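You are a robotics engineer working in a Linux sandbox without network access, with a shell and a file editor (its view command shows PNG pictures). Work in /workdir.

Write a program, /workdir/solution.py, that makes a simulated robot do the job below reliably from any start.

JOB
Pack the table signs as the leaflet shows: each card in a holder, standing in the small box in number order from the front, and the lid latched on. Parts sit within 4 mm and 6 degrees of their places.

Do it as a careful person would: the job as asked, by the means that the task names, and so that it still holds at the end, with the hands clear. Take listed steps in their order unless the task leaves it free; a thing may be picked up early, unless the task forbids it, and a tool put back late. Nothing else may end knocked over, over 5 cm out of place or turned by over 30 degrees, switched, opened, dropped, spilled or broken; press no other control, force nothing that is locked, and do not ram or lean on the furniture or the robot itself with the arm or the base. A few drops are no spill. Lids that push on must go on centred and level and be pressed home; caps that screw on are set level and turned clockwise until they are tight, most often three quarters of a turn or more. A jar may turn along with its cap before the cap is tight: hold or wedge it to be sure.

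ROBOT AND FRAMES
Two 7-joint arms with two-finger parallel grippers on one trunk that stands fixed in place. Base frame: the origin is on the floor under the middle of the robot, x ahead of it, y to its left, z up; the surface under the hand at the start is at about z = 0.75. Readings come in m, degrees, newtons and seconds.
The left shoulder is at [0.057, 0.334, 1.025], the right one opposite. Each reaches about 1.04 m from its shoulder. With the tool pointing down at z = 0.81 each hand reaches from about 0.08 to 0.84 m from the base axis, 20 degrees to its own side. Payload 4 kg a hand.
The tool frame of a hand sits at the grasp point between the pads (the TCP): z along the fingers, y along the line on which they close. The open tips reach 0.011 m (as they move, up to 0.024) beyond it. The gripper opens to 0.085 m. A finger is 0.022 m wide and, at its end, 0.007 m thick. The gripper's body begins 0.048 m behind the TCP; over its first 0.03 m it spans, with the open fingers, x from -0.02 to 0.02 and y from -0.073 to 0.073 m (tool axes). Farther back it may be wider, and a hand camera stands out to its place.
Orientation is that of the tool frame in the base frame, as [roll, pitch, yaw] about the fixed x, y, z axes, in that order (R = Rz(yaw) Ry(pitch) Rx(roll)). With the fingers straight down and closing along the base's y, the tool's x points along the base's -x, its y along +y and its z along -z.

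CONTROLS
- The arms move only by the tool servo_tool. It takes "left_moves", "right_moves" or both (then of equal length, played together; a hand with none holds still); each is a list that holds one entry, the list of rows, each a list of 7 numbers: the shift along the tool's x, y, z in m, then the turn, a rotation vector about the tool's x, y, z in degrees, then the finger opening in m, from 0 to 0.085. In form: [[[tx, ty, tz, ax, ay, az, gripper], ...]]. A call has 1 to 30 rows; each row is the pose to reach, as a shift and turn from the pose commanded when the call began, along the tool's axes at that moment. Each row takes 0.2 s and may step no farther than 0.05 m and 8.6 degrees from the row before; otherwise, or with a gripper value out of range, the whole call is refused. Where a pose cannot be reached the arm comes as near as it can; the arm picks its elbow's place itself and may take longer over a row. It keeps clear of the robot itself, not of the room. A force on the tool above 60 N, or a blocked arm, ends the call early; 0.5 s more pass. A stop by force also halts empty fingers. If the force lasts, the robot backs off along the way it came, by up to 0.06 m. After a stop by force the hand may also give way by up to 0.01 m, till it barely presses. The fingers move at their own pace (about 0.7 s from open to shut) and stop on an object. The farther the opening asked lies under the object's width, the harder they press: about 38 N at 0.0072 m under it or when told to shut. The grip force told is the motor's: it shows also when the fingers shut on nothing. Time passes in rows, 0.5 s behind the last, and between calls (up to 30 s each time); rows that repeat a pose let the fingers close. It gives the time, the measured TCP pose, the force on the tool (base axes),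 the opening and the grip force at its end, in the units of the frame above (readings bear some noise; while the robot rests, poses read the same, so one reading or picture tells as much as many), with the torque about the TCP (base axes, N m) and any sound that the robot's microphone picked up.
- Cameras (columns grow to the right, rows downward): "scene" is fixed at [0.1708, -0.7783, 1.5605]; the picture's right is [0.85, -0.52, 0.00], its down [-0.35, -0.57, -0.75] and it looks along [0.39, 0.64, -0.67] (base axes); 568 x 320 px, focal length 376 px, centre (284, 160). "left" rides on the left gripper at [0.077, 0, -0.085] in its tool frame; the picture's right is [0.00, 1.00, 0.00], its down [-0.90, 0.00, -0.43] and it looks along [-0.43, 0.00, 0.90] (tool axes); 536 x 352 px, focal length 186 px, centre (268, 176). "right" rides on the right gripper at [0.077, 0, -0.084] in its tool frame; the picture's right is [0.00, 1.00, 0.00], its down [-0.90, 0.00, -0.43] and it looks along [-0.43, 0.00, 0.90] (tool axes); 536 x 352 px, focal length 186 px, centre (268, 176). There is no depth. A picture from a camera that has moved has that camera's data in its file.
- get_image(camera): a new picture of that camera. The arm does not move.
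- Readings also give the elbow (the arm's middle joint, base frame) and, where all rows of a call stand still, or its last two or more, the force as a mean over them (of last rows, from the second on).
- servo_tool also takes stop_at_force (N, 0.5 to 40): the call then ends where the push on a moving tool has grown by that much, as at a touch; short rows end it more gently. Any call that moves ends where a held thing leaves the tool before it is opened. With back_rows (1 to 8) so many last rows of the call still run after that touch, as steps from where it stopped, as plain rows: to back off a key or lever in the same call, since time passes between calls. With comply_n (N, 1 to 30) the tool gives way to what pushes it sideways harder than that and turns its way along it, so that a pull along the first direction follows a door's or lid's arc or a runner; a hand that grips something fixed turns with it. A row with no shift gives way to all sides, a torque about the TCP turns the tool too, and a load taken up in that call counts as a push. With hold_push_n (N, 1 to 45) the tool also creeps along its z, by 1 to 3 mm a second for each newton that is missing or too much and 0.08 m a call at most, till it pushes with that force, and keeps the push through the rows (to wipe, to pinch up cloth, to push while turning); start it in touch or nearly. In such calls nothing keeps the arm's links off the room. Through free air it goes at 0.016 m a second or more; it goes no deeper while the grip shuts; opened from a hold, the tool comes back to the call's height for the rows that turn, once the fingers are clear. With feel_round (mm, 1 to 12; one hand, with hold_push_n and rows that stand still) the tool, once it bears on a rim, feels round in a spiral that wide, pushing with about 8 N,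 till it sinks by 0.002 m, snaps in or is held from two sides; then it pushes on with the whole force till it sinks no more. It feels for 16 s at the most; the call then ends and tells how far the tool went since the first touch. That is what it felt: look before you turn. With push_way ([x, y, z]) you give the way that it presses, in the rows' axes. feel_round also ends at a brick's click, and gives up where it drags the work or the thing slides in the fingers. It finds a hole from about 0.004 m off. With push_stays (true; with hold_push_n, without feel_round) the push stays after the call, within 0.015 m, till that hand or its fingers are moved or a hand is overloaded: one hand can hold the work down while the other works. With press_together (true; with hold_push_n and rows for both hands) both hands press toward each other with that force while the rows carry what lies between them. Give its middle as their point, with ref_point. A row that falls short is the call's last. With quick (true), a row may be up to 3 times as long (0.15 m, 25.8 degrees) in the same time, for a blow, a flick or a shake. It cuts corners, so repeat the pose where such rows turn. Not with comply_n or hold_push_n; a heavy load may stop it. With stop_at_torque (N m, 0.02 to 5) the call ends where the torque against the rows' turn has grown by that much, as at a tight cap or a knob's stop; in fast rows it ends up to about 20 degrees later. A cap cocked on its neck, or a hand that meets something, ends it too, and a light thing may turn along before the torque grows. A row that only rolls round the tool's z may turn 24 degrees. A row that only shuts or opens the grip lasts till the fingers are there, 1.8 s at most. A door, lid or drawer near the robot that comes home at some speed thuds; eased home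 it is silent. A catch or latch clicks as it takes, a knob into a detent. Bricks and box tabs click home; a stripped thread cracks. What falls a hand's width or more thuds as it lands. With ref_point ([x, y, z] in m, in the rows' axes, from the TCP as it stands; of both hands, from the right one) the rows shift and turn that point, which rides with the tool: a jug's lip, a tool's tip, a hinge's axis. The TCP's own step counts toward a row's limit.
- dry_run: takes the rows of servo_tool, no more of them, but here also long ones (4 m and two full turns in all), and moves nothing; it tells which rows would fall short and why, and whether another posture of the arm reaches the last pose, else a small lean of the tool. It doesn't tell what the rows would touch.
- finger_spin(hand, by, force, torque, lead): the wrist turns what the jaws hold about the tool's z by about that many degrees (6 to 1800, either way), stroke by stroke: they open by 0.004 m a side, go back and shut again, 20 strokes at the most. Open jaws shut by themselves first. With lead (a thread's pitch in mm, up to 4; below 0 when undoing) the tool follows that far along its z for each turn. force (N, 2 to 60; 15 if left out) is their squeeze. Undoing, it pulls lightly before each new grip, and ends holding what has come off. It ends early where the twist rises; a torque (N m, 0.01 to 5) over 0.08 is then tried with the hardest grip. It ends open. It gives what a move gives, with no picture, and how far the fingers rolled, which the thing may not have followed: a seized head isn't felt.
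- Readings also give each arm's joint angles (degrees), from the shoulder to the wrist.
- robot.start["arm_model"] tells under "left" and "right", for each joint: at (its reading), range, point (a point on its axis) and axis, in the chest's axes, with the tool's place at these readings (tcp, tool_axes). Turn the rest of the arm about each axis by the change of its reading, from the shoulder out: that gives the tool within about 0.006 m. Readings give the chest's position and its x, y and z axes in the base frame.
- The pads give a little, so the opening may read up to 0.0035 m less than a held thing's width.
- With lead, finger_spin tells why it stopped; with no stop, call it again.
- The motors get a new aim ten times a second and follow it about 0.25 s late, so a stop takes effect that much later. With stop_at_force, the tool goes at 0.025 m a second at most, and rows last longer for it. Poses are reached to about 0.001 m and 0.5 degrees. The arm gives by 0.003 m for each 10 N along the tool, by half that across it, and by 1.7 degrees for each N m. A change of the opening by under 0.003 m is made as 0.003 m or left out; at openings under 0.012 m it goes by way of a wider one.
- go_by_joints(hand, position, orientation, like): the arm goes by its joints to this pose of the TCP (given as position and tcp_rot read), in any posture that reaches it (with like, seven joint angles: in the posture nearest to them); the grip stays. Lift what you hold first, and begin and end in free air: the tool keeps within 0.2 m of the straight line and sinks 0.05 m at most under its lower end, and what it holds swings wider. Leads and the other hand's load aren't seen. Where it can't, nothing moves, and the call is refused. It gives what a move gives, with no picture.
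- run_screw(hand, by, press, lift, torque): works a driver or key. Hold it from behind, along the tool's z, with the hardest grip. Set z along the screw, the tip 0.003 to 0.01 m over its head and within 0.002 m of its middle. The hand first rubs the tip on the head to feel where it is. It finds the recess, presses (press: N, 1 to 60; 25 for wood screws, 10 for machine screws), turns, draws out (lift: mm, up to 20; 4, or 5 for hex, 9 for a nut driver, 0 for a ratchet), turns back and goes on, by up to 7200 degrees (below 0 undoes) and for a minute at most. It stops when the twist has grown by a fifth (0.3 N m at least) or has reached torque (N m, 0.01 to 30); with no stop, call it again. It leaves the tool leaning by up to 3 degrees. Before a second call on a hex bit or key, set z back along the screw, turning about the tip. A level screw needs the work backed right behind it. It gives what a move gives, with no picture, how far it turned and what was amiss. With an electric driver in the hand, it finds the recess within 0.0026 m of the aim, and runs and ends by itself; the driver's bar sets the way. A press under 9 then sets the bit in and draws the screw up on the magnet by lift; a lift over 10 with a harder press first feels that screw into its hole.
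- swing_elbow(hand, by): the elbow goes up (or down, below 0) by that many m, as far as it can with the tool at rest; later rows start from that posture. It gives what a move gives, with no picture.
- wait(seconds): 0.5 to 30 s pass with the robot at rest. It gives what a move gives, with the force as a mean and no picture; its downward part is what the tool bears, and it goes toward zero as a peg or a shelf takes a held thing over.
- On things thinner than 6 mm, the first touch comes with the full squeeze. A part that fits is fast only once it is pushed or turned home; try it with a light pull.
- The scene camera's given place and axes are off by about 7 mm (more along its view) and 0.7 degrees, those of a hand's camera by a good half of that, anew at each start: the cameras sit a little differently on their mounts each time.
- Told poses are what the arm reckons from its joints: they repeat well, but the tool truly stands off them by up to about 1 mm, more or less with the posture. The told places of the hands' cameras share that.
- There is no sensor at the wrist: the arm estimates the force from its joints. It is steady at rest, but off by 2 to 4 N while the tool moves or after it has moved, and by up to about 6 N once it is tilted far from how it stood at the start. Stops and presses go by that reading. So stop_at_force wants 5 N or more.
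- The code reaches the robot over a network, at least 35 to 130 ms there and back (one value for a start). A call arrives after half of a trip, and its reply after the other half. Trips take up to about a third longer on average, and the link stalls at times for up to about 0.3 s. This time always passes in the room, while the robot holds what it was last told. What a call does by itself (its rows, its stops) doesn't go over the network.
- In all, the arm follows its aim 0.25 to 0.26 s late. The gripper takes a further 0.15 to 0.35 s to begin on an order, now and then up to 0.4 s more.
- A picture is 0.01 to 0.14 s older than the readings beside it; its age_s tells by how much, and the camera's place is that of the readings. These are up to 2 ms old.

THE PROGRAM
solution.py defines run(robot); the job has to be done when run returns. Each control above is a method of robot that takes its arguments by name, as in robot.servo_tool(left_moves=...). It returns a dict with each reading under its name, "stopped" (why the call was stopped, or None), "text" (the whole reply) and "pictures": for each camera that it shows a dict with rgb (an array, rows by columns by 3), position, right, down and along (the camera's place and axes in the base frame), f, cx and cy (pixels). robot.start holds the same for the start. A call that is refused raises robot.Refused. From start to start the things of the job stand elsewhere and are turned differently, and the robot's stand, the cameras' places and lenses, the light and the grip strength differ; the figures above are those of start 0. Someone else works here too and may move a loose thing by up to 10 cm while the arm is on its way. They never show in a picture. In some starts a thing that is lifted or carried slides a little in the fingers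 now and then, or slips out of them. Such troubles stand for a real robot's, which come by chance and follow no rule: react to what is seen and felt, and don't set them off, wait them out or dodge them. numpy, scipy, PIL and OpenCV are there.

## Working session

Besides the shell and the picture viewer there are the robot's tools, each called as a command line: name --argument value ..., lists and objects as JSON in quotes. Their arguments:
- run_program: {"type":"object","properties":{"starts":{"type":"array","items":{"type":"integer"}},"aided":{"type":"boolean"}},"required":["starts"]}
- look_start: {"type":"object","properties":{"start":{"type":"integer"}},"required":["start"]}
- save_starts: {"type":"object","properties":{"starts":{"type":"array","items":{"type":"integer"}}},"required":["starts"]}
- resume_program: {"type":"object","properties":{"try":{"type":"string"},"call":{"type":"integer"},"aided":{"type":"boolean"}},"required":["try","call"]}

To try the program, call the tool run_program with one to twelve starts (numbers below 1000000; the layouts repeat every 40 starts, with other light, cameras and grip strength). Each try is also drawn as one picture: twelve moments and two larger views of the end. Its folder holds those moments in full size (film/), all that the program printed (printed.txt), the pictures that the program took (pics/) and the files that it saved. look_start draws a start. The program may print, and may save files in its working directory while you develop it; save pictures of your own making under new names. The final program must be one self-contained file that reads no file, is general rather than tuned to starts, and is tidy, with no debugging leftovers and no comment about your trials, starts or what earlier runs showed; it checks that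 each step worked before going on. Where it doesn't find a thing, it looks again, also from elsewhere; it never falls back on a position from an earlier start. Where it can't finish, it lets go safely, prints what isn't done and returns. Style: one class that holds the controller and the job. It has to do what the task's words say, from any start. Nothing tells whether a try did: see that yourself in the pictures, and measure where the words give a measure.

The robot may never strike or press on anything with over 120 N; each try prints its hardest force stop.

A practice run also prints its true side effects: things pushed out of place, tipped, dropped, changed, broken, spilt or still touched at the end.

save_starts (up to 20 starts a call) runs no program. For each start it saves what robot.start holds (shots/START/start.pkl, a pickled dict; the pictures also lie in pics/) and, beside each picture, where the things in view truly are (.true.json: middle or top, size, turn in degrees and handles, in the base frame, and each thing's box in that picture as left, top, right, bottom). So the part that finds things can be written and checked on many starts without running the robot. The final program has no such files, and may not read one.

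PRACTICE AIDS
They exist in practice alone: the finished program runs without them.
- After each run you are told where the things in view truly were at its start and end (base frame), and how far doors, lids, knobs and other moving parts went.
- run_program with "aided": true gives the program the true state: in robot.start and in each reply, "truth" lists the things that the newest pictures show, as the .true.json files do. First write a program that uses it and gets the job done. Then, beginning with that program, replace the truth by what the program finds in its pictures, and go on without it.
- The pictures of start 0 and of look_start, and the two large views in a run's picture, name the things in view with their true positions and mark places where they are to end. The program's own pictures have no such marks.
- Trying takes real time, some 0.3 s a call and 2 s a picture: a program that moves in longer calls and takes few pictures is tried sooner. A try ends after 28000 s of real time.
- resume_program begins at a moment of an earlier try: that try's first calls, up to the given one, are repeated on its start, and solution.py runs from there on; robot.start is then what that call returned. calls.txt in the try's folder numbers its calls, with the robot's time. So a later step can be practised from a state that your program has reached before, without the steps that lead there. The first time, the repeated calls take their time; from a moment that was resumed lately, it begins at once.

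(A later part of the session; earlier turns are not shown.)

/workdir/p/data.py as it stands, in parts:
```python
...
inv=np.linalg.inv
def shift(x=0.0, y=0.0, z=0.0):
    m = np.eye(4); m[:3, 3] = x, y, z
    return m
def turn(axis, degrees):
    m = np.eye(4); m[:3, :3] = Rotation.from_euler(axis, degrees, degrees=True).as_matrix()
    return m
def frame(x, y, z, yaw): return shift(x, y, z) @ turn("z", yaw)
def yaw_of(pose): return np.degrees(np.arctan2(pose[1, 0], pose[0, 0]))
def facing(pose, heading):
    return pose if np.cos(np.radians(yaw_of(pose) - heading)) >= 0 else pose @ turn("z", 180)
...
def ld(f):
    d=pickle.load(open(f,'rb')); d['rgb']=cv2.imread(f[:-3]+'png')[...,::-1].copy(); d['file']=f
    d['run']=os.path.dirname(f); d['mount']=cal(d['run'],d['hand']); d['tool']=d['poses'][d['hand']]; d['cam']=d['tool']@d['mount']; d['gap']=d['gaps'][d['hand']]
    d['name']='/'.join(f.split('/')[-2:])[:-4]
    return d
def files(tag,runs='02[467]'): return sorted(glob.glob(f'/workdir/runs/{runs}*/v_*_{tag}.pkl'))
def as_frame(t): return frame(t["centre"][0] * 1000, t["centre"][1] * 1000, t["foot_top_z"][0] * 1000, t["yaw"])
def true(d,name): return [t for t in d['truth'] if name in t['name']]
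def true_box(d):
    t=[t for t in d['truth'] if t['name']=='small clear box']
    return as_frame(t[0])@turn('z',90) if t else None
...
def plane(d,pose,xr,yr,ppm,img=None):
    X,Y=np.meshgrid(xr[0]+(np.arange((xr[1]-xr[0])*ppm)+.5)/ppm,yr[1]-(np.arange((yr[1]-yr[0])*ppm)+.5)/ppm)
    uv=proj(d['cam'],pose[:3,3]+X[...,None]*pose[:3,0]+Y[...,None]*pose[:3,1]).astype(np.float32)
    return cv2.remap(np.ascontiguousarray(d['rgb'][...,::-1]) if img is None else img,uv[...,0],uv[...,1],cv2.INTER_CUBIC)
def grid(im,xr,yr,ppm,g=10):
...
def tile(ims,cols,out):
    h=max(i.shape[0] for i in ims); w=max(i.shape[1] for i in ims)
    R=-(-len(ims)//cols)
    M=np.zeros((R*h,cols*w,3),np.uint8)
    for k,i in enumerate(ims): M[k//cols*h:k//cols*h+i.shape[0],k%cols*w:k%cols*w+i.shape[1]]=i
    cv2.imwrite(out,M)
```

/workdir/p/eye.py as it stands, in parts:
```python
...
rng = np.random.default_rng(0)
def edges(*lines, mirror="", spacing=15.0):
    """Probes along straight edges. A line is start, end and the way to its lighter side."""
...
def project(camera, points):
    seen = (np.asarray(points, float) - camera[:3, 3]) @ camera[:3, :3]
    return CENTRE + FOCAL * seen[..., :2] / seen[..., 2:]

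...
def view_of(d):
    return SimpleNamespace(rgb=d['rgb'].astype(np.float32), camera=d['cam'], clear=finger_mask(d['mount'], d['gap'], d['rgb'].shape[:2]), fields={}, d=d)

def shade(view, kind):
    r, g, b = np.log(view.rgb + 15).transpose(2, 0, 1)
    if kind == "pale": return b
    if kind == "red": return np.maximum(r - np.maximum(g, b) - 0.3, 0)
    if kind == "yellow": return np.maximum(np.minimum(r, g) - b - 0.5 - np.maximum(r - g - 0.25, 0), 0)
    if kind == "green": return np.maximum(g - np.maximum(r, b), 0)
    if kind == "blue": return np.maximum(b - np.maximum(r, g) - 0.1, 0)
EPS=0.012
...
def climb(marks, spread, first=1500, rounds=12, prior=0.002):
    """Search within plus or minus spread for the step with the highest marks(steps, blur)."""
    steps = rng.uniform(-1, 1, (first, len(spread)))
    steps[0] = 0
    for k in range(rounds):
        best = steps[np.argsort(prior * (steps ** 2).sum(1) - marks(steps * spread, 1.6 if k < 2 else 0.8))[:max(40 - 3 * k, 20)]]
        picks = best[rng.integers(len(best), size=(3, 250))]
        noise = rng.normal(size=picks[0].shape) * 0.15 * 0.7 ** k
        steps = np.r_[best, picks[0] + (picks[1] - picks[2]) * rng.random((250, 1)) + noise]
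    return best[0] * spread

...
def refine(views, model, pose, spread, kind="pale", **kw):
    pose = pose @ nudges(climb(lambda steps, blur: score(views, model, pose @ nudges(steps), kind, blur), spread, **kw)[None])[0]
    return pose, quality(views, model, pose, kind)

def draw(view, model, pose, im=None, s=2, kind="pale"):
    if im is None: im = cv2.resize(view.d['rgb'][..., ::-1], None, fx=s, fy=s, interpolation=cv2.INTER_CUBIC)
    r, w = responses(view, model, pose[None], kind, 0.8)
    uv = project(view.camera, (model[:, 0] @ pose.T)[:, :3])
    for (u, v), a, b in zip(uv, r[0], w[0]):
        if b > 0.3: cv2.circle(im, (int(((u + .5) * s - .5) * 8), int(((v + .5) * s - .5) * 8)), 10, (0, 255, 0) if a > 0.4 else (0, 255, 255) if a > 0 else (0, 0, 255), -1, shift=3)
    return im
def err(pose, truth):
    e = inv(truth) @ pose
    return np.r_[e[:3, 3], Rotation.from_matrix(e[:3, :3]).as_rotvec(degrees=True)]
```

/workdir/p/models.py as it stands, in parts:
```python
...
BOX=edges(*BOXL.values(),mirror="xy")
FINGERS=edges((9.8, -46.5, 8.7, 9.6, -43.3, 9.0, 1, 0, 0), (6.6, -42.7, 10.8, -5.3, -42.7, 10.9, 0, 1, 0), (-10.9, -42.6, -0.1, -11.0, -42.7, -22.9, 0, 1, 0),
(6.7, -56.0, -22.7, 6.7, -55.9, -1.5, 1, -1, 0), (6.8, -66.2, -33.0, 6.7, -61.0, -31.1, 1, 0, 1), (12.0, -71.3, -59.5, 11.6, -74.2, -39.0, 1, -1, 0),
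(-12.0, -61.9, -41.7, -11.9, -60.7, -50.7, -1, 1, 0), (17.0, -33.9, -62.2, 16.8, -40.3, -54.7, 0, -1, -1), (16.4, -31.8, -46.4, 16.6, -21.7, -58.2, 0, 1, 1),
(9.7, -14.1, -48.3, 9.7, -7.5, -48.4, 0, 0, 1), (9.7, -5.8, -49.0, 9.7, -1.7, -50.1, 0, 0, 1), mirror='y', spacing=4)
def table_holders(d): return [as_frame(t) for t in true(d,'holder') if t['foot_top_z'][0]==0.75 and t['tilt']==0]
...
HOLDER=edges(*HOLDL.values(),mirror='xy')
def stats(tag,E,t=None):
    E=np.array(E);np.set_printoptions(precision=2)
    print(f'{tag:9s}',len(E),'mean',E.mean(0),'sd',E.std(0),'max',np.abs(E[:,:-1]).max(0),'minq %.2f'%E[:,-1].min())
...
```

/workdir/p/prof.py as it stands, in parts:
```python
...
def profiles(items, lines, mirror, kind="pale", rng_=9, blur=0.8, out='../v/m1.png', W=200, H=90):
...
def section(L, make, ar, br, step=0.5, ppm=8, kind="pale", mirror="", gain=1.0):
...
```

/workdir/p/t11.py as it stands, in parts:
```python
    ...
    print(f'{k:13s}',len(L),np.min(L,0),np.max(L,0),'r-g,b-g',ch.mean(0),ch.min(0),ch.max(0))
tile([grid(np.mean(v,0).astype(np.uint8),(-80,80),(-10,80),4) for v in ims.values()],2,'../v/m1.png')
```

View /workdir/v/m1.png

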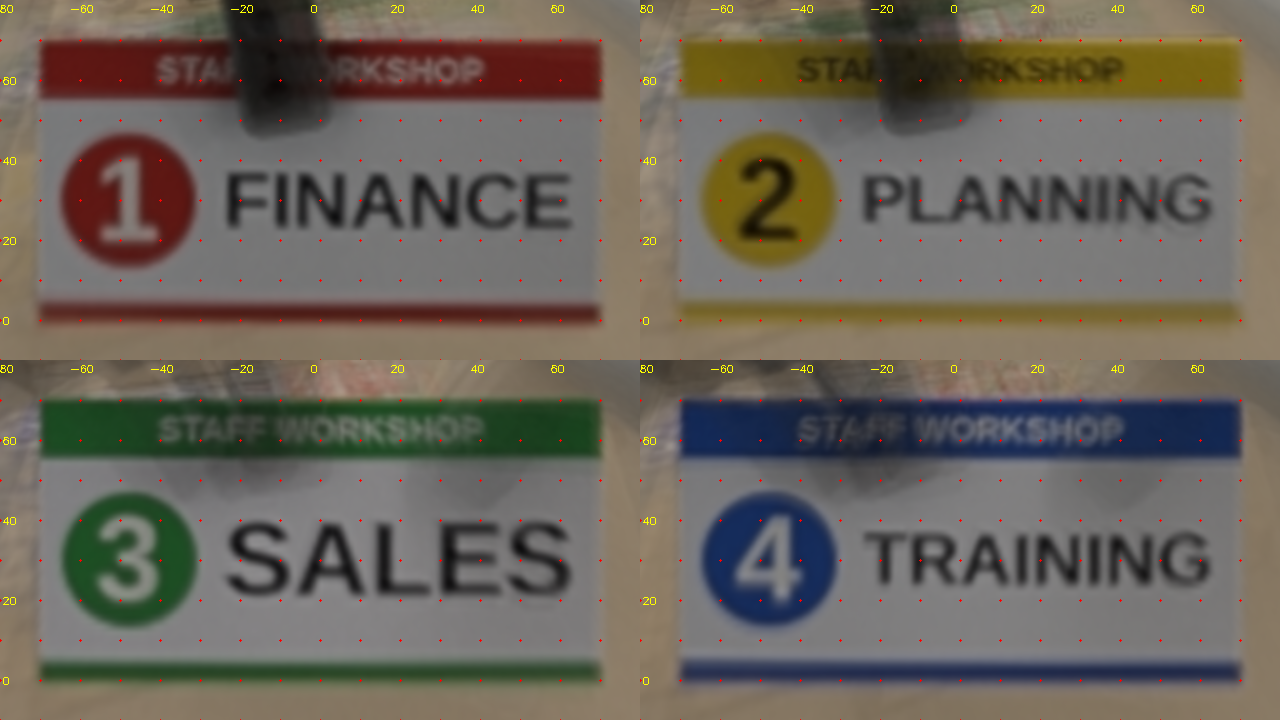

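```bash
cd /workdir/p && python - <<'E'
s=open('eye.py').read()
a=s.index('def shade'); b=s.index('EPS=')
s=s[:a]+'''def shade(view, kind):
    r, g, b = np.log(view.rgb + 15).transpose(2, 0, 1)
    if kind == "pale": return b
    excess = {"red": r - np.maximum(g, b) - 0.25, "yellow": np.minimum(r, g) - b - 0.35 - 2 * np.maximum(r - g - 0.2, 0),
              "green": 1.5 * (g - np.maximum(r, b)), "blue": 1.5 * (b - np.maximum(r, g) - 0.06)}[kind]
    return 0.4 * np.maximum(excess, 0)
'''+s[b:]
open('eye.py','w').write(s)
E
cat >> models.py <<'E'
TOPL=dict(top=(0,1.1,70, 69,1.1,70, 0,-1,0), tend=(70,0,70, 70,0.5,70, -1,0,0))
HEADL=dict(htop=(0,0,70.3, 69,0,70.3, 0,0,-1), hlow=(0,0,55.5, 69,0,55.5, 0,0,1), hend=(70,0,57, 70,0,69, -1,0,0))
FOOTL=dict(btop=(0,0,4.7, 69,0,4.7, 0,0,-1), blow=(0,0,-0.2, 69,0,-0.2, 0,0,1), bend=(70,0,1, 70,0,4, -1,0,0))
CARD_TOP=np.r_[edges(*TOPL.values(),mirror='xy'),edges(*HEADL.values(),mirror='x')]
CARD_FACE=edges(*HEADL.values(),*FOOTL.values(),mirror='x')
COLOURS=("red","yellow","green","blue")
def rack_card(d,c):
    t=true(d,c+' table')
    if not t or t[0]['foot_top_z'][0]!=0.756 or t[0]['tilt']!=3: return None
    return facing(as_frame(t[0]),0)@shift(z=35)@turn('x',3 if c=='blue' else -3)@shift(z=-35)
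E
cat > t12.py <<'E'
from models import *
from prof import *
items={}
for tag in 'survey rack near'.split():
    E=[];items[tag]=[]
    for f in files(tag):
        d=ld(f);v=view_of(d)
        if d['hand']!='left': continue
        Cs=[(c,rack_card(d,c)) for c in COLOURS];Cs=[x for x in Cs if x[1] is not None]
        if tag!='survey': Cs=Cs[:1]
        for c,T in Cs:
            p,q=refine([v],CARD_TOP,T@frame(*rng.uniform(-5,5,2),0,rng.uniform(-3,3)),(12,12,0,0,0,6),c)
            E.append(np.r_[err(p,T)[[0,1,5]],q]);items[tag].append((v,p,c))
            if abs(E[-1][0])>(3 if tag!='survey' else 6) or q<0.3: print('   ',d['name'],c,E[-1])
    stats(tag,E)
E=[];items['card']=[]
for f in files('card'):
    d=ld(f);h='left' if d['hand']=='right' else 'right';v=view_of(d)
    if h not in d['held']: continue
    name,held=d['held'][h];G=d['poses'][h]@held;t=true(d,name)[0];c=np.multiply(t['centre'],1000)
    if np.linalg.norm(c-(G@shift(z=35))[:3,3])>20: continue
    p,q=refine([v],CARD_FACE,G,(10,2,14,0,8,0),name.split()[0]);items['card'].append((v,p,name.split()[0]))
    E.append(np.r_[G[:3,:3].T@((p@shift(z=35))[:3,3]-c),np.degrees(np.arccos(min(1,p[2,2])))-t['tilt'],q])
    if abs(E[-1][0])>2 or q<0.5: print('   ',d['name'],name,E[-1])
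stats('card',E)
E=[];items['carded']=[]
for f in files('carded'):
    d=ld(f);v=view_of(d);B=true_box(d);b,qb=refine([v],BOX,B,(4,4,3,1,1,2),prior=0.01)
    for c,bay in zip(COLOURS,(-61.5,-20.5,20.5,61.5)):
        t=true(d,c+' table')
        if not t or t[0]['foot_top_z'][0]!=0.758: continue
        p,q=refine([v],CARD_TOP,b@shift(bay,0,8)@turn('z',90),(8,8,8,0,0,4),c);items['carded'].append((v,p,c))
        E.append(np.r_[err(inv(b)@p,facing(inv(B)@as_frame(t[0]),90))[[0,1,2,5]],q])
stats('carded',E)
profiles(items,{**TOPL,**HEADL,**FOOTL},'x',rng_=6,H=70)
E
python t12.py
```

```text
    024_start22/v_001_survey yellow [-1.   2.1 -0.7  0.2]
    024_start22/v_001_survey blue [ 0.5 -0.4  0.3  0.2]
    026_start41/v_001_survey yellow [ 5.4 -2.2 -0.4  0.2]
    026_start43/v_001_survey blue [ 1.7 -0.7 -0.2  0.3]
    026_start51/v_001_survey yellow [-2.3  2.  -0.2  0.2]
    026_start51/v_001_survey green [-7.3 -1.5 -1.1  0.5]
    027_start42/v_001_survey yellow [18.6  3.6 -0.6  0.3]
    027_start44/v_001_survey blue [-4.  -2.   0.7  0. ]
    027_start44/v_007_survey blue [-2.2 -0.6  2.8  0. ]
    027_start44/v_018_survey blue [ 4.7  2.8 -0.5  0. ]
    027_start44/v_061_survey blue [-4.2 -1.9 -2.7  0. ]
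    027_start46/v_001_survey red [-2.   0.1  1.7  0.2]
    027_start46/v_001_survey yellow [-3.4  0.1  0.1  0.3]
    027_start46/v_001_survey green [ 0.7 -0.6 -2.8  0. ]
    027_start46/v_007_survey red [-2.7 -0.2  1.6  0.2]
    027_start46/v_007_survey yellow [-1.2 -0.2  0.1  0.3]
    027_start46/v_007_survey green [ 0.   0.  -1.3  0. ]
    027_start47/v_001_survey yellow [ 4.4  2.5 -0.8  0.2]
    027_start47/v_001_survey blue [ 2.3 -0.8  0.   0.3]
    027_start48/v_001_survey red [-0.8  0.8  0.4  0.3]
    027_start48/v_001_survey yellow [-2.4  1.7  1.5  0.2]
    027_start48/v_001_survey green [ 0.6 -0.5  1.1  0.2]
    027_start48/v_025_survey red [-0.3  0.3  0.2  0.3]
    027_start48/v_025_survey yellow [-1.9  1.2  1.3  0.2]
    027_start48/v_025_survey green [ 0.9 -1.   0.8  0.2]
    027_start49/v_001_survey blue [ 0.5 -0.4 -0.1  0.2]
    027_start50/v_001_survey red [0.  0.9 0.1 0.2]
    027_start50/v_001_survey yellow [0.5 0.1 0.5 0.2]
    027_start50/v_001_survey green [ 1.3 -0.5  0.4  0.2]
    027_start50/v_001_survey blue [-22.4  -0.3   0.9   0.3]
    027_start53/v_001_survey yellow [-1.1 -0.8 -1.8  0.1]
    027_start53/v_001_survey blue [1.9 0.2 0.7 0.2]
survey    94 mean [-1.   -0.02 -0.02  0.38] sd [3.68 1.42 0.85 0.16] max [22.36  3.66  2.8 ] minq 0.00
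    026_start51/v_035_rack red [-4.41 -0.08 -0.5   0.25]
    026_start51/v_043_rack yellow [30.96  0.03 -0.85  0.25]
    026_start51/v_059_rack blue [-5.57 -0.82  0.06  0.66]
    027_start46/v_044_rack green [-3.47 -1.   -0.45  0.66]
    027_start53/v_037_rack yellow [12.1  -0.03  0.72  0.38]
rack      55 mean [-0.18 -0.2   0.07  0.55] sd [4.73 0.66 0.29 0.15] max [30.96  1.69  0.85] minq 0.25
    026_start51/v_036_near red [-4.38  0.02 -0.43  0.33]
    026_start51/v_044_near yellow [-5.07  0.47 -0.6   0.33]
    026_start51/v_060_near blue [-5.68 -1.04 -0.26  0.66]
near      55 mean [-1.05 -0.2   0.03  0.62] sd [1.29 0.56 0.25 0.13] max [5.68 1.42 0.72] minq 0.33
    026_start54/v_054_card green table [-2.15  1.47 -0.25  0.29  0.91]
    027_start46/v_039_card yellow table [ 2.25  0.04 -1.99  0.3   0.75]
card      67 mean [-0.01  0.83 -1.25  0.23  0.82] sd [0.8  1.04 0.75 0.24 0.08] max [2.25 2.95 2.59 0.66] minq 0.56
carded    137 mean [-0.38 -0.11 -4.2  -0.03  0.61] sd [1.11 0.51 3.65 0.36 0.15] max [ 9.65  1.43 16.65  0.91] minq 0.05
```

View /workdir/v/m1.png

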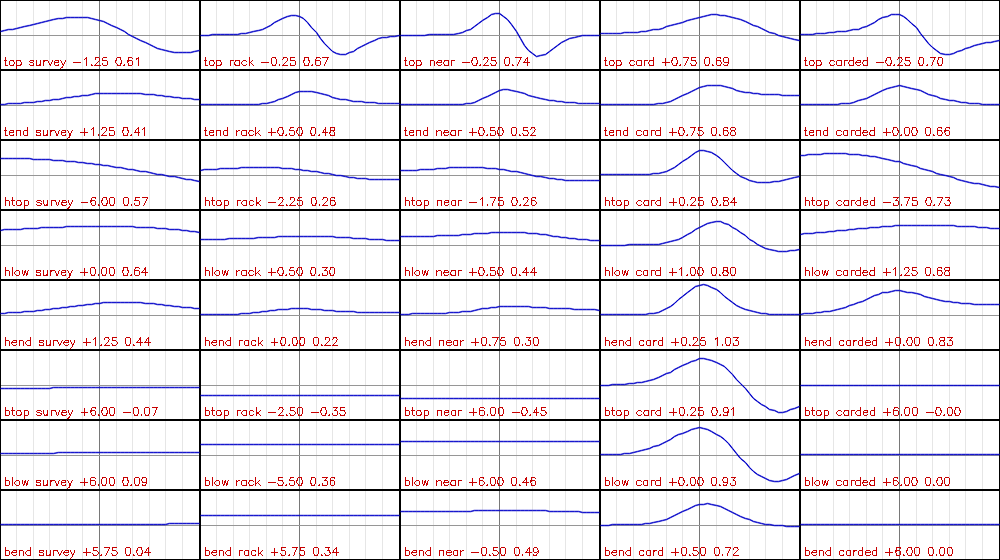

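```bash
cd /workdir/p && sed -i 's/steps = np.r_\[best, picks\[0\] + (picks\[1\] - picks\[2\]) \* rng.random((250, 1)) + noise\]/steps = np.r_[best, np.clip(picks[0] + (picks[1] - picks[2]) * rng.random((250, 1)) + noise, -1, 1)]/' eye.py && cat > t13.py <<'E'
from models import *
ims=[];ims2=[]
for n,c in (('026_start51/v_043_rack','yellow'),('026_start51/v_035_rack','red'),('027_start53/v_037_rack','yellow'),('027_start46/v_001_survey','green'),('027_start50/v_001_survey','blue'),('027_start44/v_001_survey','blue')):
    d=ld('/workdir/runs/'+n+'.pkl');v=view_of(d);T=rack_card(d,c)
    u,w=project(v.camera,(T@shift(z=70))[:3,3]).astype(int);u=max(u,44);w=max(w,95)
    cut=lambda im:cv2.resize(im[w-95:w+95,u-44:u+44],None,fx=3,fy=3,interpolation=cv2.INTER_CUBIC)
    ims.append(cut(d['rgb'][...,::-1]));ims2.append(cut(cv2.cvtColor(np.clip(shade(v,c)*900,0,255).astype(np.uint8),cv2.COLOR_GRAY2BGR)))
    for e in (70,-70):
        a,b=project(v.camera,(T@shift(e,0,70))[:3,3]); cv2.circle(ims[-1],(int((a-u+44.5)*3+12),int((b-w+95.5)*3)),2,(255,0,255),-1)
tile(ims+ims2,6,'../v/m1.png')
E
python t13.py
```

```text
(no output)
```

View /workdir/v/m1.png

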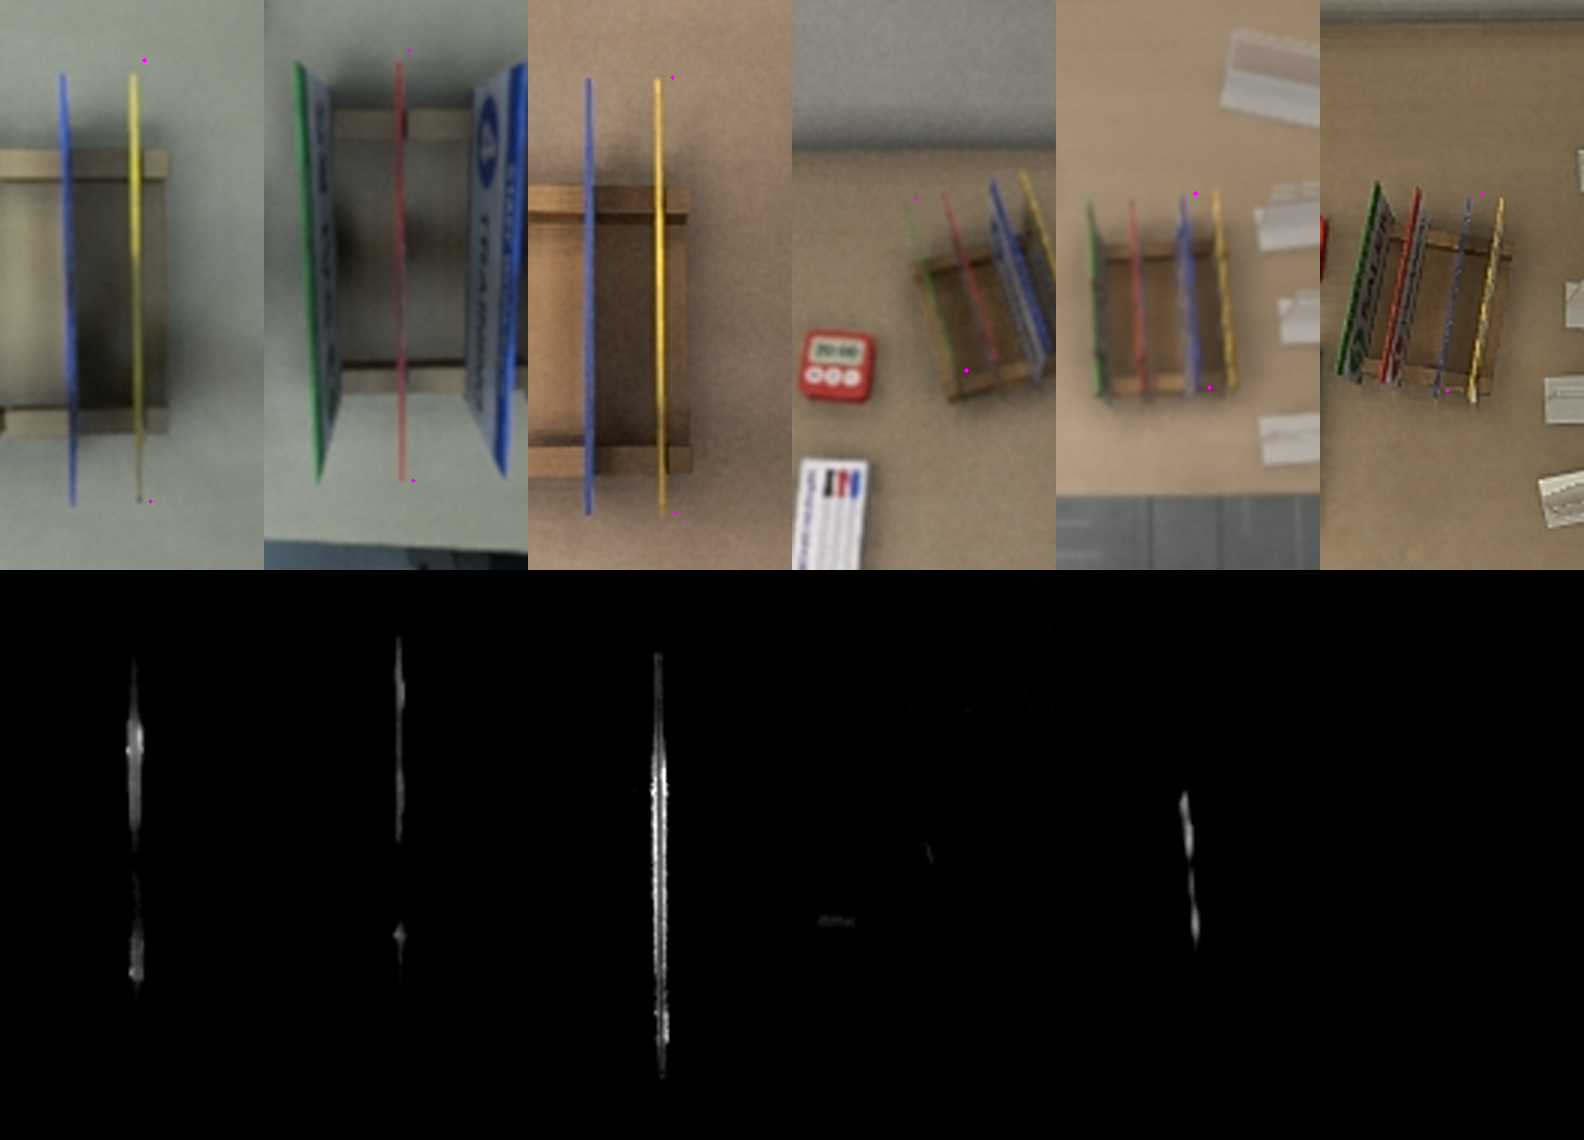

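```bash
cd /workdir/p && cat > t14.py <<'E'
from models import *
import eye
from collections import defaultdict
R=defaultdict(list)
for tag in 'survey box placed full carded latch'.split():
    for f in files(tag):
        d=ld(f); R[d['run'],d['hand']].append(d)
np.set_printoptions(precision=2)
def fv(d,m):
    v=view_of(d);v.camera=m;v.clear=np.ones_like(v.clear);return v
for k,L in sorted(R.items()):
    top=[d for d in L if d['tag'] in('placed','full','carded')][:2]
    if not top: continue
    V=[fv(x,x['mount']) for x in top+[x for x in L if x['tag']=='survey'][:1]];s=[];m=top[0]['mount']
    for f in (180,182,184,186.2,188,190,192):
        eye.FOCAL=f
        pf,qf=refine(V,FINGERS,np.eye(4),(2,2,4,1.5,1.5,1.5),rounds=16,first=800)
        v=view_of(top[0]);v.camera=top[0]['tool']@inv(pf)@m
        p,q=refine([v],BOX,true_box(top[0]),(5,5,0,0,0,2))
        s.append((qf,q))
    s=np.array(s);print(k[0][-2:],k[1][0],s[:,0]-s[:,0].max(),s[:,1])
E
python t14.py
```

```text
22 l [-0.13 -0.07 -0.02  0.   -0.01 -0.03 -0.08] [0.44 0.5  0.64 0.81 0.81 0.67 0.56]
22 r [-0.13 -0.08 -0.04 -0.01  0.   -0.01 -0.04] [0.44 0.54 0.69 0.79 0.77 0.65 0.51]
41 r [-0.13 -0.07 -0.03  0.   -0.01 -0.03 -0.06] [0.45 0.62 0.74 0.75 0.67 0.55 0.42]
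43 l [-0.14 -0.07 -0.03  0.   -0.   -0.02 -0.06] [0.51 0.67 0.85 0.82 0.65 0.51 0.45]
43 r [-0.15 -0.09 -0.04 -0.01  0.   -0.02 -0.05] [0.54 0.73 0.85 0.81 0.66 0.53 0.42]
51 l [-0.11 -0.06 -0.02 -0.    0.   -0.01 -0.02] [0.72 0.74 0.7  0.58 0.45 0.38 0.32]
51 r [-0.14 -0.08 -0.03 -0.    0.   -0.02 -0.05] [0.46 0.54 0.7  0.79 0.75 0.64 0.52]
54 l [-0.12 -0.06 -0.01  0.   -0.03 -0.08 -0.16] [0.46 0.5  0.66 0.76 0.7  0.58 0.54]
54 r [-0.03  0.   -0.02 -0.   -0.02 -0.16 -0.15] [0.44 0.5  0.61 0.73 0.73 0.67 0.58]
59 r [-0.12 -0.06 -0.01  0.   -0.01 -0.04 -0.07] [0.44 0.53 0.67 0.83 0.81 0.7  0.53]
71 l [-0.14 -0.08 -0.03 -0.    0.   -0.03 -0.06] [0.43 0.5  0.62 0.74 0.71 0.65 0.52]
71 r [-0.12 -0.07 -0.04 -0.01  0.   -0.01 -0.02] [0.46 0.6  0.74 0.79 0.76 0.65 0.52]
40 l [-0.1  -0.05  0.   -0.   -0.02 -0.09 -0.1 ] [0.48 0.53 0.71 0.84 0.72 0.61 0.48]
40 r [-0.09 -0.05 -0.02  0.   -0.01 -0.05 -0.1 ] [0.58 0.71 0.83 0.77 0.64 0.47 0.43]
42 l [-0.14 -0.08 -0.04 -0.01  0.   -0.01 -0.04] [0.43 0.53 0.65 0.82 0.84 0.72 0.58]
42 r [-0.11 -0.05 -0.01  0.   -0.01 -0.04 -0.09] [0.46 0.56 0.76 0.84 0.77 0.62 0.51]
44 l [-0.12 -0.05 -0.02  0.   -0.02 -0.07 -0.13] [0.44 0.54 0.66 0.83 0.78 0.64 0.54]
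44 r [-0.14 -0.08 -0.03  0.   -0.   -0.04 -0.09] [0.48 0.59 0.76 0.82 0.72 0.6  0.49]
45 l [-0.12 -0.04 -0.01  0.   -0.03 -0.09 -0.15] [0.45 0.56 0.74 0.86 0.73 0.55 0.51]
45 r [-0.09 -0.04  0.   -0.   -0.03 -0.09 -0.15] [0.51 0.66 0.82 0.75 0.61 0.55 0.46]
46 l [-0.13 -0.08 -0.04 -0.01  0.   -0.01 -0.04] [0.56 0.65 0.76 0.78 0.73 0.62 0.43]
46 r [-0.15 -0.08 -0.04 -0.    0.   -0.03 -0.09] [0.43 0.55 0.72 0.82 0.75 0.62 0.47]
47 l [-0.12 -0.07 -0.02 -0.    0.   -0.03 -0.08] [0.49 0.59 0.77 0.84 0.73 0.59 0.42]
47 r [-0.09 -0.05 -0.01 -0.    0.   -0.03 -0.05] [0.41 0.5  0.65 0.78 0.8  0.73 0.61]
48 l [-0.16 -0.1  -0.04 -0.    0.   -0.01 -0.05] [0.49 0.59 0.77 0.86 0.77 0.62 0.52]
48 r [-0.14 -0.06 -0.02  0.   -0.02 -0.05 -0.11] [0.47 0.55 0.7  0.8  0.75 0.63 0.49]
49 l [-0.15 -0.08 -0.04 -0.    0.   -0.02 -0.05] [0.37 0.58 0.73 0.8  0.7  0.54 0.41]
49 r [-0.15 -0.09 -0.04 -0.    0.   -0.03 -0.06] [0.42 0.55 0.73 0.81 0.73 0.56 0.46]
50 l [-0.14 -0.09 -0.04 -0.01 -0.    0.   -0.02] [0.43 0.48 0.59 0.75 0.76 0.71 0.6 ]
50 r [-0.15 -0.08 -0.03 -0.    0.   -0.02 -0.06] [0.39 0.5  0.67 0.78 0.77 0.64 0.49]
52 l [-0.13 -0.07 -0.03 -0.    0.   -0.02 -0.06] [0.49 0.55 0.73 0.85 0.8  0.67 0.52]
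52 r [-0.15 -0.09 -0.04 -0.01  0.   -0.02 -0.05] [0.5  0.64 0.78 0.84 0.75 0.59 0.45]
53 l [-0.2  -0.11 -0.05 -0.    0.   -0.02 -0.08] [0.49 0.58 0.73 0.77 0.71 0.6  0.5 ]
53 r [-0.14 -0.07 -0.03  0.   -0.   -0.03 -0.09] [0.53 0.68 0.74 0.65 0.55 0.45 0.41]
55 l [-0.14 -0.07 -0.03  0.   -0.03 -0.1  -0.2 ] [0.54 0.65 0.85 0.81 0.65 0.47 0.43]
55 r [-0.12 -0.06 -0.01  0.   -0.01 -0.04 -0.09] [0.47 0.62 0.8  0.84 0.7  0.56 0.44]
```

```bash
cd /workdir/p && cat > t15.py <<'E'
from models import *
np.set_printoptions(precision=2)
for f in sorted(glob.glob('/workdir/runs/026_start51/v_*.pkl')):
    d=ld(f)
    if d['hand']!='left' or d['tag'] not in 'survey holder around staged full carded cardover cardlow latch'.split(): continue
    v=view_of(d)
    if d['tag'] in('holder','around','staged'):
        T=sorted(table_holders(d),key=lambda h:np.linalg.norm(h[:2,3]-d['tool'][:2,3]))[0];M=HOLDER
    else: T=true_box(d);M=BOX
    p,q=refine([v],M,T,(8,8,12,1.5,1.5,2),rounds=18)
    c=inv(v.camera)
    print(d['name'][-14:],d['pic']['age_s'],'obj in cam',(c@T)[:3,3],'err in cam',(c@p-c@T)[:3,3],err(p,T)[3:],'%.2f'%q)
    if d['tag']=='full': cv2.imwrite('../v/m1.png',draw(v,M,T,s=3))
E
python t15.py
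```

```text
1/v_001_survey 0.044 obj in cam [ 297.02 -139.22  475.06] err in cam [1.08 3.71 3.57] [0.   0.3  0.44] 0.66
1/v_022_holder 0.035 obj in cam [ 14.54  -4.07 239.36] err in cam [3.28 1.93 1.44] [-1.26 -0.32 -0.44] 0.77Traceback (most recent call last):
  File "/workdir/p/t15.py", line 8, in <module>
    T=sorted(table_holders(d),key=lambda h:np.linalg.norm(h[:2,3]-d['tool'][:2,3]))[0];M=HOLDER
      ~~~~~~~~~~~~~~~~~~~~~~~~~~~~~~~~~~~~~~~~~~~~~~~~~~~~~~~~~~~~~~~~~~~~~~~~~~~~~^^^
IndexError: list index out of range
```

View /workdir/v/m1.png

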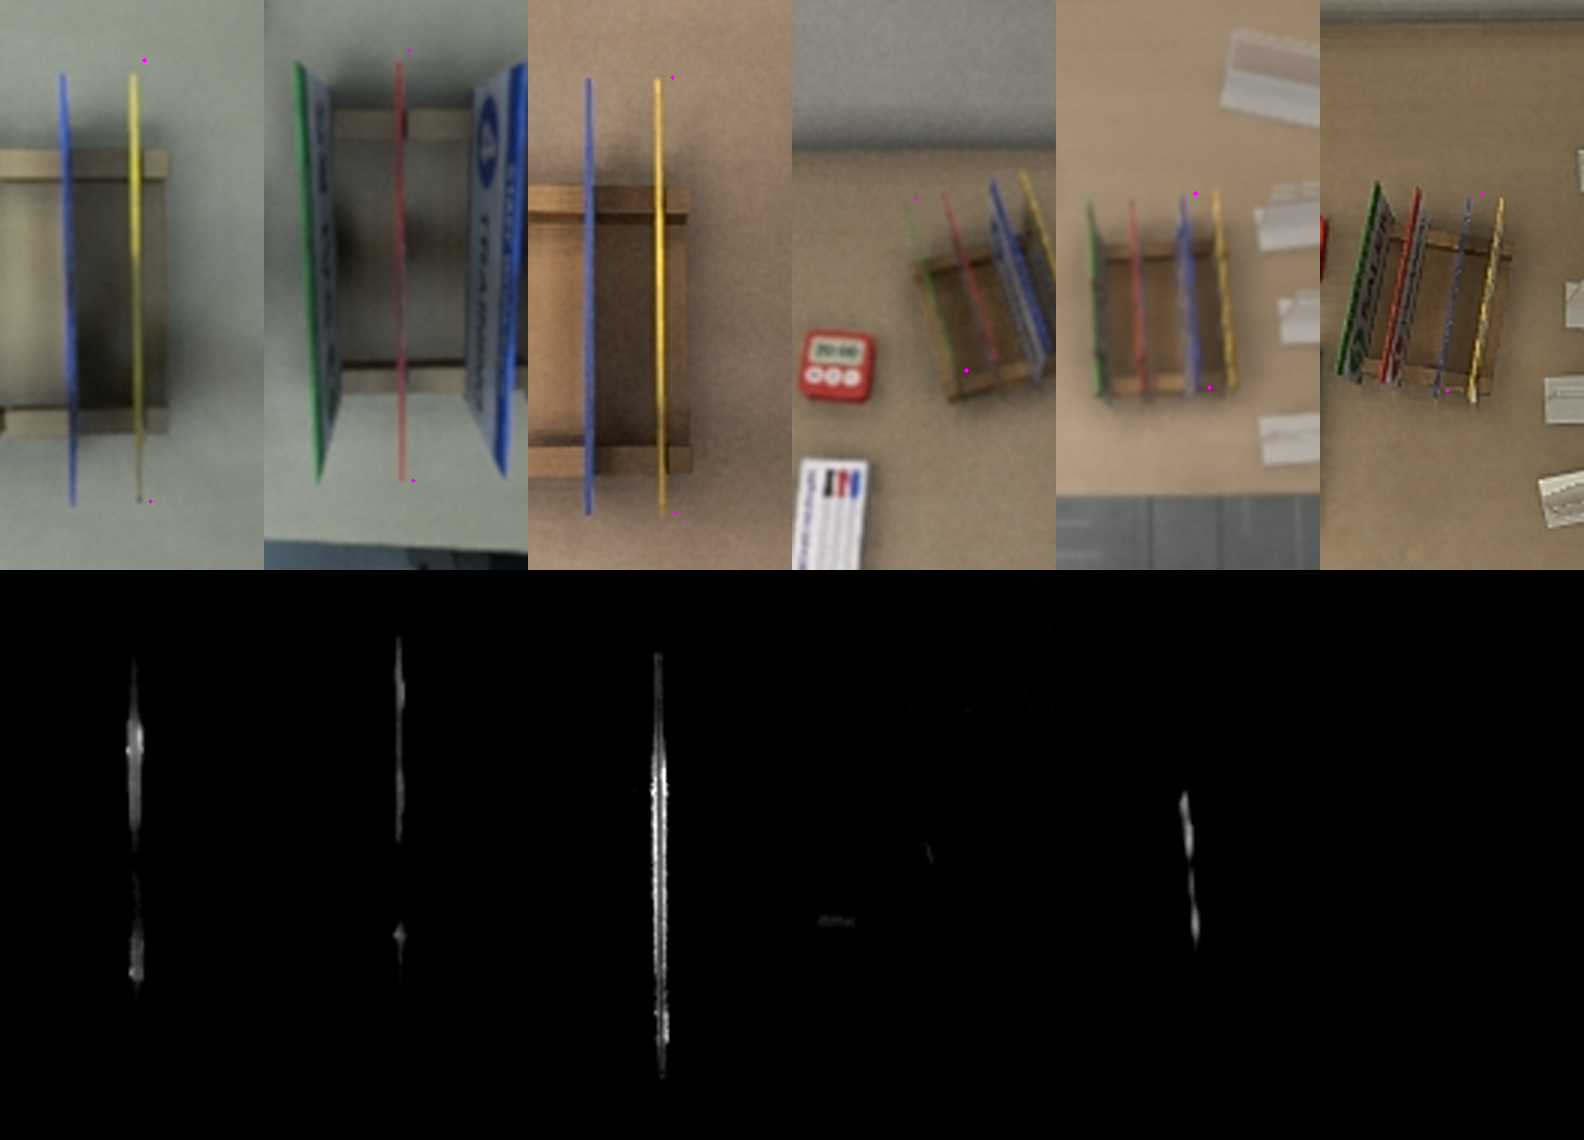

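```bash
cd /workdir/p && sed -i "s/survey holder around staged full/survey holder staged full/" t15.py && python t15.py
```

```text
1/v_001_survey 0.044 obj in cam [ 297.02 -139.22  475.06] err in cam [1.08 3.71 3.57] [0.   0.3  0.44] 0.66
1/v_022_holder 0.035 obj in cam [ 14.54  -4.07 239.36] err in cam [3.28 1.93 1.44] [-1.26 -0.32 -0.44] 0.77
1/v_027_staged 0.056 obj in cam [ -3.55  26.18 271.83] err in cam [1.72 0.49 1.47] [-0.2  -0.16  0.08] 0.72
t51/v_034_full 0.029 obj in cam [ -1.23   2.22 265.17] err in cam [2.19 1.07 2.9 ] [-0.14  0.51  0.38] 0.75
v_040_cardover 0.045 obj in cam [-65.4  -26.13 293.33] err in cam [2.63 0.87 3.36] [-0.61  0.52  0.18] 0.73
/v_041_cardlow 0.033 obj in cam [-64.68 -13.1  251.31] err in cam [1.81 0.53 3.99] [-0.2   0.33  0.22] 0.67
1/v_042_carded 0.035 obj in cam [ -2.14   1.49 266.48] err in cam [2.37 1.44 2.43] [-0.19  0.52  0.5 ] 0.75
v_048_cardover 0.033 obj in cam [-22.46  -5.27 300.05] err in cam [2.68 1.28 2.69] [-0.32  0.59  0.3 ] 0.77
/v_049_cardlow 0.054 obj in cam [-21.58   0.29 258.2 ] err in cam [2.13 0.93 2.81] [-0.26  0.45  0.26] 0.75
1/v_050_carded 0.056 obj in cam [ -1.96   3.34 265.97] err in cam [2.62 1.2  2.49] [-0.08  0.67  0.27] 0.76
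v_056_cardover 0.031 obj in cam [ 19.26  -2.24 300.29] err in cam [2.15 1.41 2.4 ] [-0.34  0.24  0.49] 0.76
/v_057_cardlow 0.042 obj in cam [ 19.61   2.   257.6 ] err in cam [1.88 0.99 2.77] [-0.16  0.23  0.67] 0.81
1/v_058_carded 0.044 obj in cam [ -2.3    1.7  265.55] err in cam [2.24 1.06 2.61] [-0.22  0.36  0.37] 0.76
v_064_cardover 0.042 obj in cam [ 59.74  16.21 303.01] err in cam [2.54 1.22 2.78] [-0.22  0.71  0.6 ] 0.70
/v_065_cardlow 0.053 obj in cam [ 59.04  13.62 260.24] err in cam [1.97 1.25 2.32] [0.22 0.81 0.18] 0.72
1/v_066_carded 0.048 obj in cam [ -2.9    2.35 265.67] err in cam [2.18 1.17 2.55] [-0.19  0.55  0.37] 0.76
51/v_067_latch 0.034 obj in cam [  -2.72 -103.74  311.01] err in cam [ 1.63 -0.95 -0.49] [-0.16  0.42  0.21] 0.62
```

```bash
cd /workdir/p && cat > t16.py <<'E'
from models import *
from prof import *
ims=[];L=[]
for f in files('card'):
    d=ld(f);h='left' if d['hand']=='right' else 'right';v=view_of(d)
    if h not in d['held']: continue
    name,held=d['held'][h];G=d['poses'][h]@held;t=true(d,name)[0];c=np.multiply(t['centre'],1000)
    if np.linalg.norm(c-(G@shift(z=35))[:3,3])>20: continue
    T=d['poses'][h]
    if (inv(T)@d['cam'])[1,3]<0: T=T@turn('z',180)
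    L.append((v,T))
    ims.append(plane(d,T@shift(y=8)@turn('x',-90),(-35,35),(-40,50),4))
tile([grid(i,(-35,35),(-40,50),4) for i in [np.clip(np.mean(ims,0)*1.7,0,255).astype(np.uint8)]+[np.clip(i*1.7,0,255).astype(np.uint8) for i in ims[::7]]],6,'../v/m1.png')
E
python t16.py
```

```text
(no output)
```

View /workdir/v/m1.png

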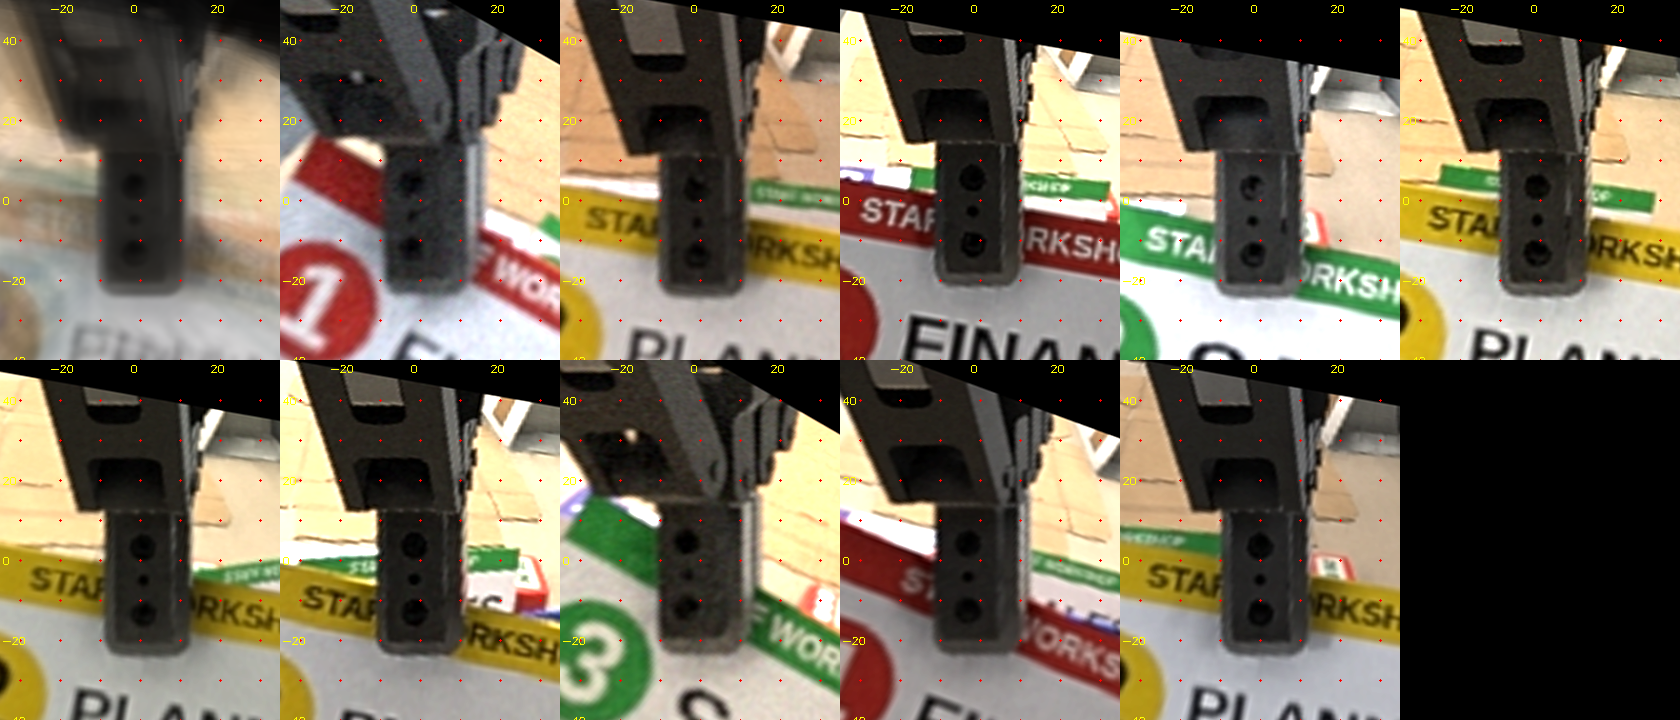

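```bash
cd /workdir/p && python - <<'E'
s=open('eye.py').read()
a=s.index('def shade'); b=s.index('EPS=')
s=s[:a]+'''def shade(view, kind):
    light = np.log(view.rgb + 15)
    if kind == "pale": return light[..., 2]
    if kind == "bright": return light.max(2)
    lit = light[light[..., 1] > np.median(light[..., 1])]
    r, g, b = (light - np.median(lit - lit[:, 1:2], axis=0)).transpose(2, 0, 1)
    excess = {"red": r - np.maximum(g, b), "yellow": np.minimum(r, g) - b, "green": 2 * (g - np.maximum(r, b)), "blue": 1.5 * (b - np.maximum(r, g))}[kind]
    return 0.25 * np.maximum(excess, 0)
'''+s[b:]
open('eye.py','w').write(s)
E
sed -i 's/hlow=(0,0,55.5, 69,0,55.5/hlow=(0,0,56, 69,0,56/' models.py; python t12.py | cut -c1-150; python t13.py
```

```text
    024_start22/v_001_survey yellow [-0.1  1.6 -1.8  0.3]
    026_start41/v_001_survey yellow [ 1.7 -1.2  1.6  0.3]
    027_start44/v_061_survey blue [-1.9  0.5  0.   0.3]
    027_start46/v_001_survey red [-2.2 -0.6  1.6  0.2]
    027_start46/v_001_survey green [ 9.2 -0.5  0.3  0.2]
    027_start46/v_007_survey red [-2.9 -0.7  1.4  0.2]
    027_start46/v_007_survey green [-1.9 -0.9  0.   0.2]
    027_start47/v_001_survey yellow [ 0.6  1.9 -1.4  0.3]
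    027_start48/v_001_survey red [-1.7  1.5 -0.3  0.3]
    027_start48/v_001_survey yellow [-2.6  1.7  1.6  0.3]
    027_start48/v_025_survey red [-1.9  1.1 -0.6  0.2]
    027_start48/v_025_survey yellow [-2.8  1.3  1.3  0.3]
    027_start50/v_001_survey red [-2.2  1.5 -0.2  0.2]
    027_start50/v_001_survey yellow [-1.7 -0.1  1.3  0.2]
    027_start50/v_001_survey green [-0.7  0.3 -0.2  0.3]
    027_start53/v_001_survey yellow [-1.5 -1.1  2.3  0.2]
survey    94 mean [-1.5   0.03 -0.03  0.42] sd [1.85 1.28 0.84 0.11] max [9.21 3.72 2.35] minq 0.17
    026_start51/v_043_rack yellow [-4.2  -0.25 -0.07  0.31]
    026_start51/v_051_rack green [-3.51 -0.76 -0.05  0.5 ]
    026_start51/v_059_rack blue [-3.46 -0.81 -0.01  0.64]
rack      55 mean [-0.49 -0.19  0.08  0.55] sd [1.08 0.71 0.24 0.11] max [4.2  1.74 0.67] minq 0.31
    026_start51/v_044_near yellow [-3.53  0.01 -0.    0.41]
    026_start51/v_060_near blue [-4.84 -1.07 -0.32  0.61]
near      55 mean [-0.54 -0.21  0.02  0.62] sd [1.01 0.56 0.23 0.11] max [4.84 1.41 0.78] minq 0.41
    026_start54/v_046_card yellow table [-2.18  1.72  0.36  0.38  0.86]
    026_start54/v_054_card green table [-2.16  1.26 -0.05  0.3   0.93]
    027_start46/v_039_card yellow table [ 2.26 -0.68 -1.43  0.12  0.82]
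card      67 mean [-0.    0.54 -0.99  0.21  0.85] sd [0.82 0.97 0.69 0.23 0.05] max [2.26 2.63 2.52 0.69] minq 0.65
carded    137 mean [-0.24 -0.47 -1.28 -0.01  0.64] sd [0.68 0.51 1.58 0.35 0.06] max [2.28 1.79 8.   0.95] minq 0.47
```

```bash
cd /workdir/p && cat > t4.py <<'E'
from models import *
from prof import *
L=[];P=[]
for tag in 'survey lid lidded latchlid shut'.split():
    for d in map(ld,files(tag)):
        t=true(d,'lid with')
        if not t or t[0]['tilt']: continue
        T=facing(as_frame(t[0]),yaw_of(d['tool'])+180); L.append((view_of(d),T,'pale',tag))
        if tag=='lid': P.append(plane(d,T@shift(z=15),(-125,125),(-125,125),2.5))
print(len(L))
tile([grid(np.clip((np.mean(P,0)-30)*2,0,255).astype(np.uint8),(-125,125),(-125,125),2.5)],1,'../v/m2.png')
ims=[]
for S in ([l for l in L if l[3] in('survey','lid')],[l for l in L if l[3] not in('survey','lid')]):
  ims+=[section(S,lambda a,b:(48,a,b,80,a,b,0,-1,0),(75,115),(-10,35),mirror='xy'),
section(S,lambda a,b:(a,45,b,a,80,b,-1,0,0),(70,110),(-10,35),mirror='xy'),
section(S,lambda a,b:(0,a,b,32,a,b,0,-1,0),(-5,35),(5,50),mirror='xy'),
section(S,lambda a,b:(a,0,b,a,4,b,-1,0,0),(25,65),(5,50),mirror='xy')]
tile(ims,4,'../v/m1.png')
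a,b=cv2.imread('../v/m1.png'),cv2.imread('../v/m2.png');o=np.zeros((a.shape[0],a.shape[1]+b.shape[1],3),np.uint8);o[:,:a.shape[1]]=a;o[:b.shape[0],a.shape[1]:]=b;cv2.imwrite('../v/m1.png',o)
E
python t4.py
```

```text
146
[(0.8, 109.5, 12.0)]
[(0.74, 102.5, 13.5), (0.38, 77.5, 8.0), (0.36, 86.5, 33.0), (0.36, 92.5, 26.0)]
[(-0.89, 8.0, 31.0), (0.47, -5.0, 38.5), (0.36, -5.0, 24.5)]
[(-0.7, 44.5, 30.5), (-0.61, 41.0, 9.5), (0.34, 29.0, 9.5)]
[(0.72, 111.5, 10.0), (0.51, 92.5, 35.0), (-0.4, 90.5, 12.0), (0.36, 86.0, 5.5), (0.36, 113.5, -2.0)]
[(0.78, 102.0, 14.5), (0.53, 110.0, 23.0), (-0.49, 81.5, 14.0), (-0.48, 86.0, 11.5), (0.46, 91.5, 2.5), (0.44, 110.0, 8.5), (0.4, 102.5, -2.0), (-0.39, 101.0, 5.0)]
[(-1.02, 7.5, 32.5), (-1.02, 8.0, 25.5), (-1.0, 7.0, 38.5), (0.51, -5.0, 50.0), (-0.51, 20.0, 5.0), (0.31, 16.5, 5.0)]
[(-0.66, 64.0, 27.5), (-0.56, 38.5, 38.5), (0.54, 62.0, 50.0), (0.5, 45.0, 39.5), (-0.5, 41.0, 9.5), (-0.48, 49.0, 45.0), (-0.47, 56.0, 21.0), (-0.4, 35.0, 5.0)]
```

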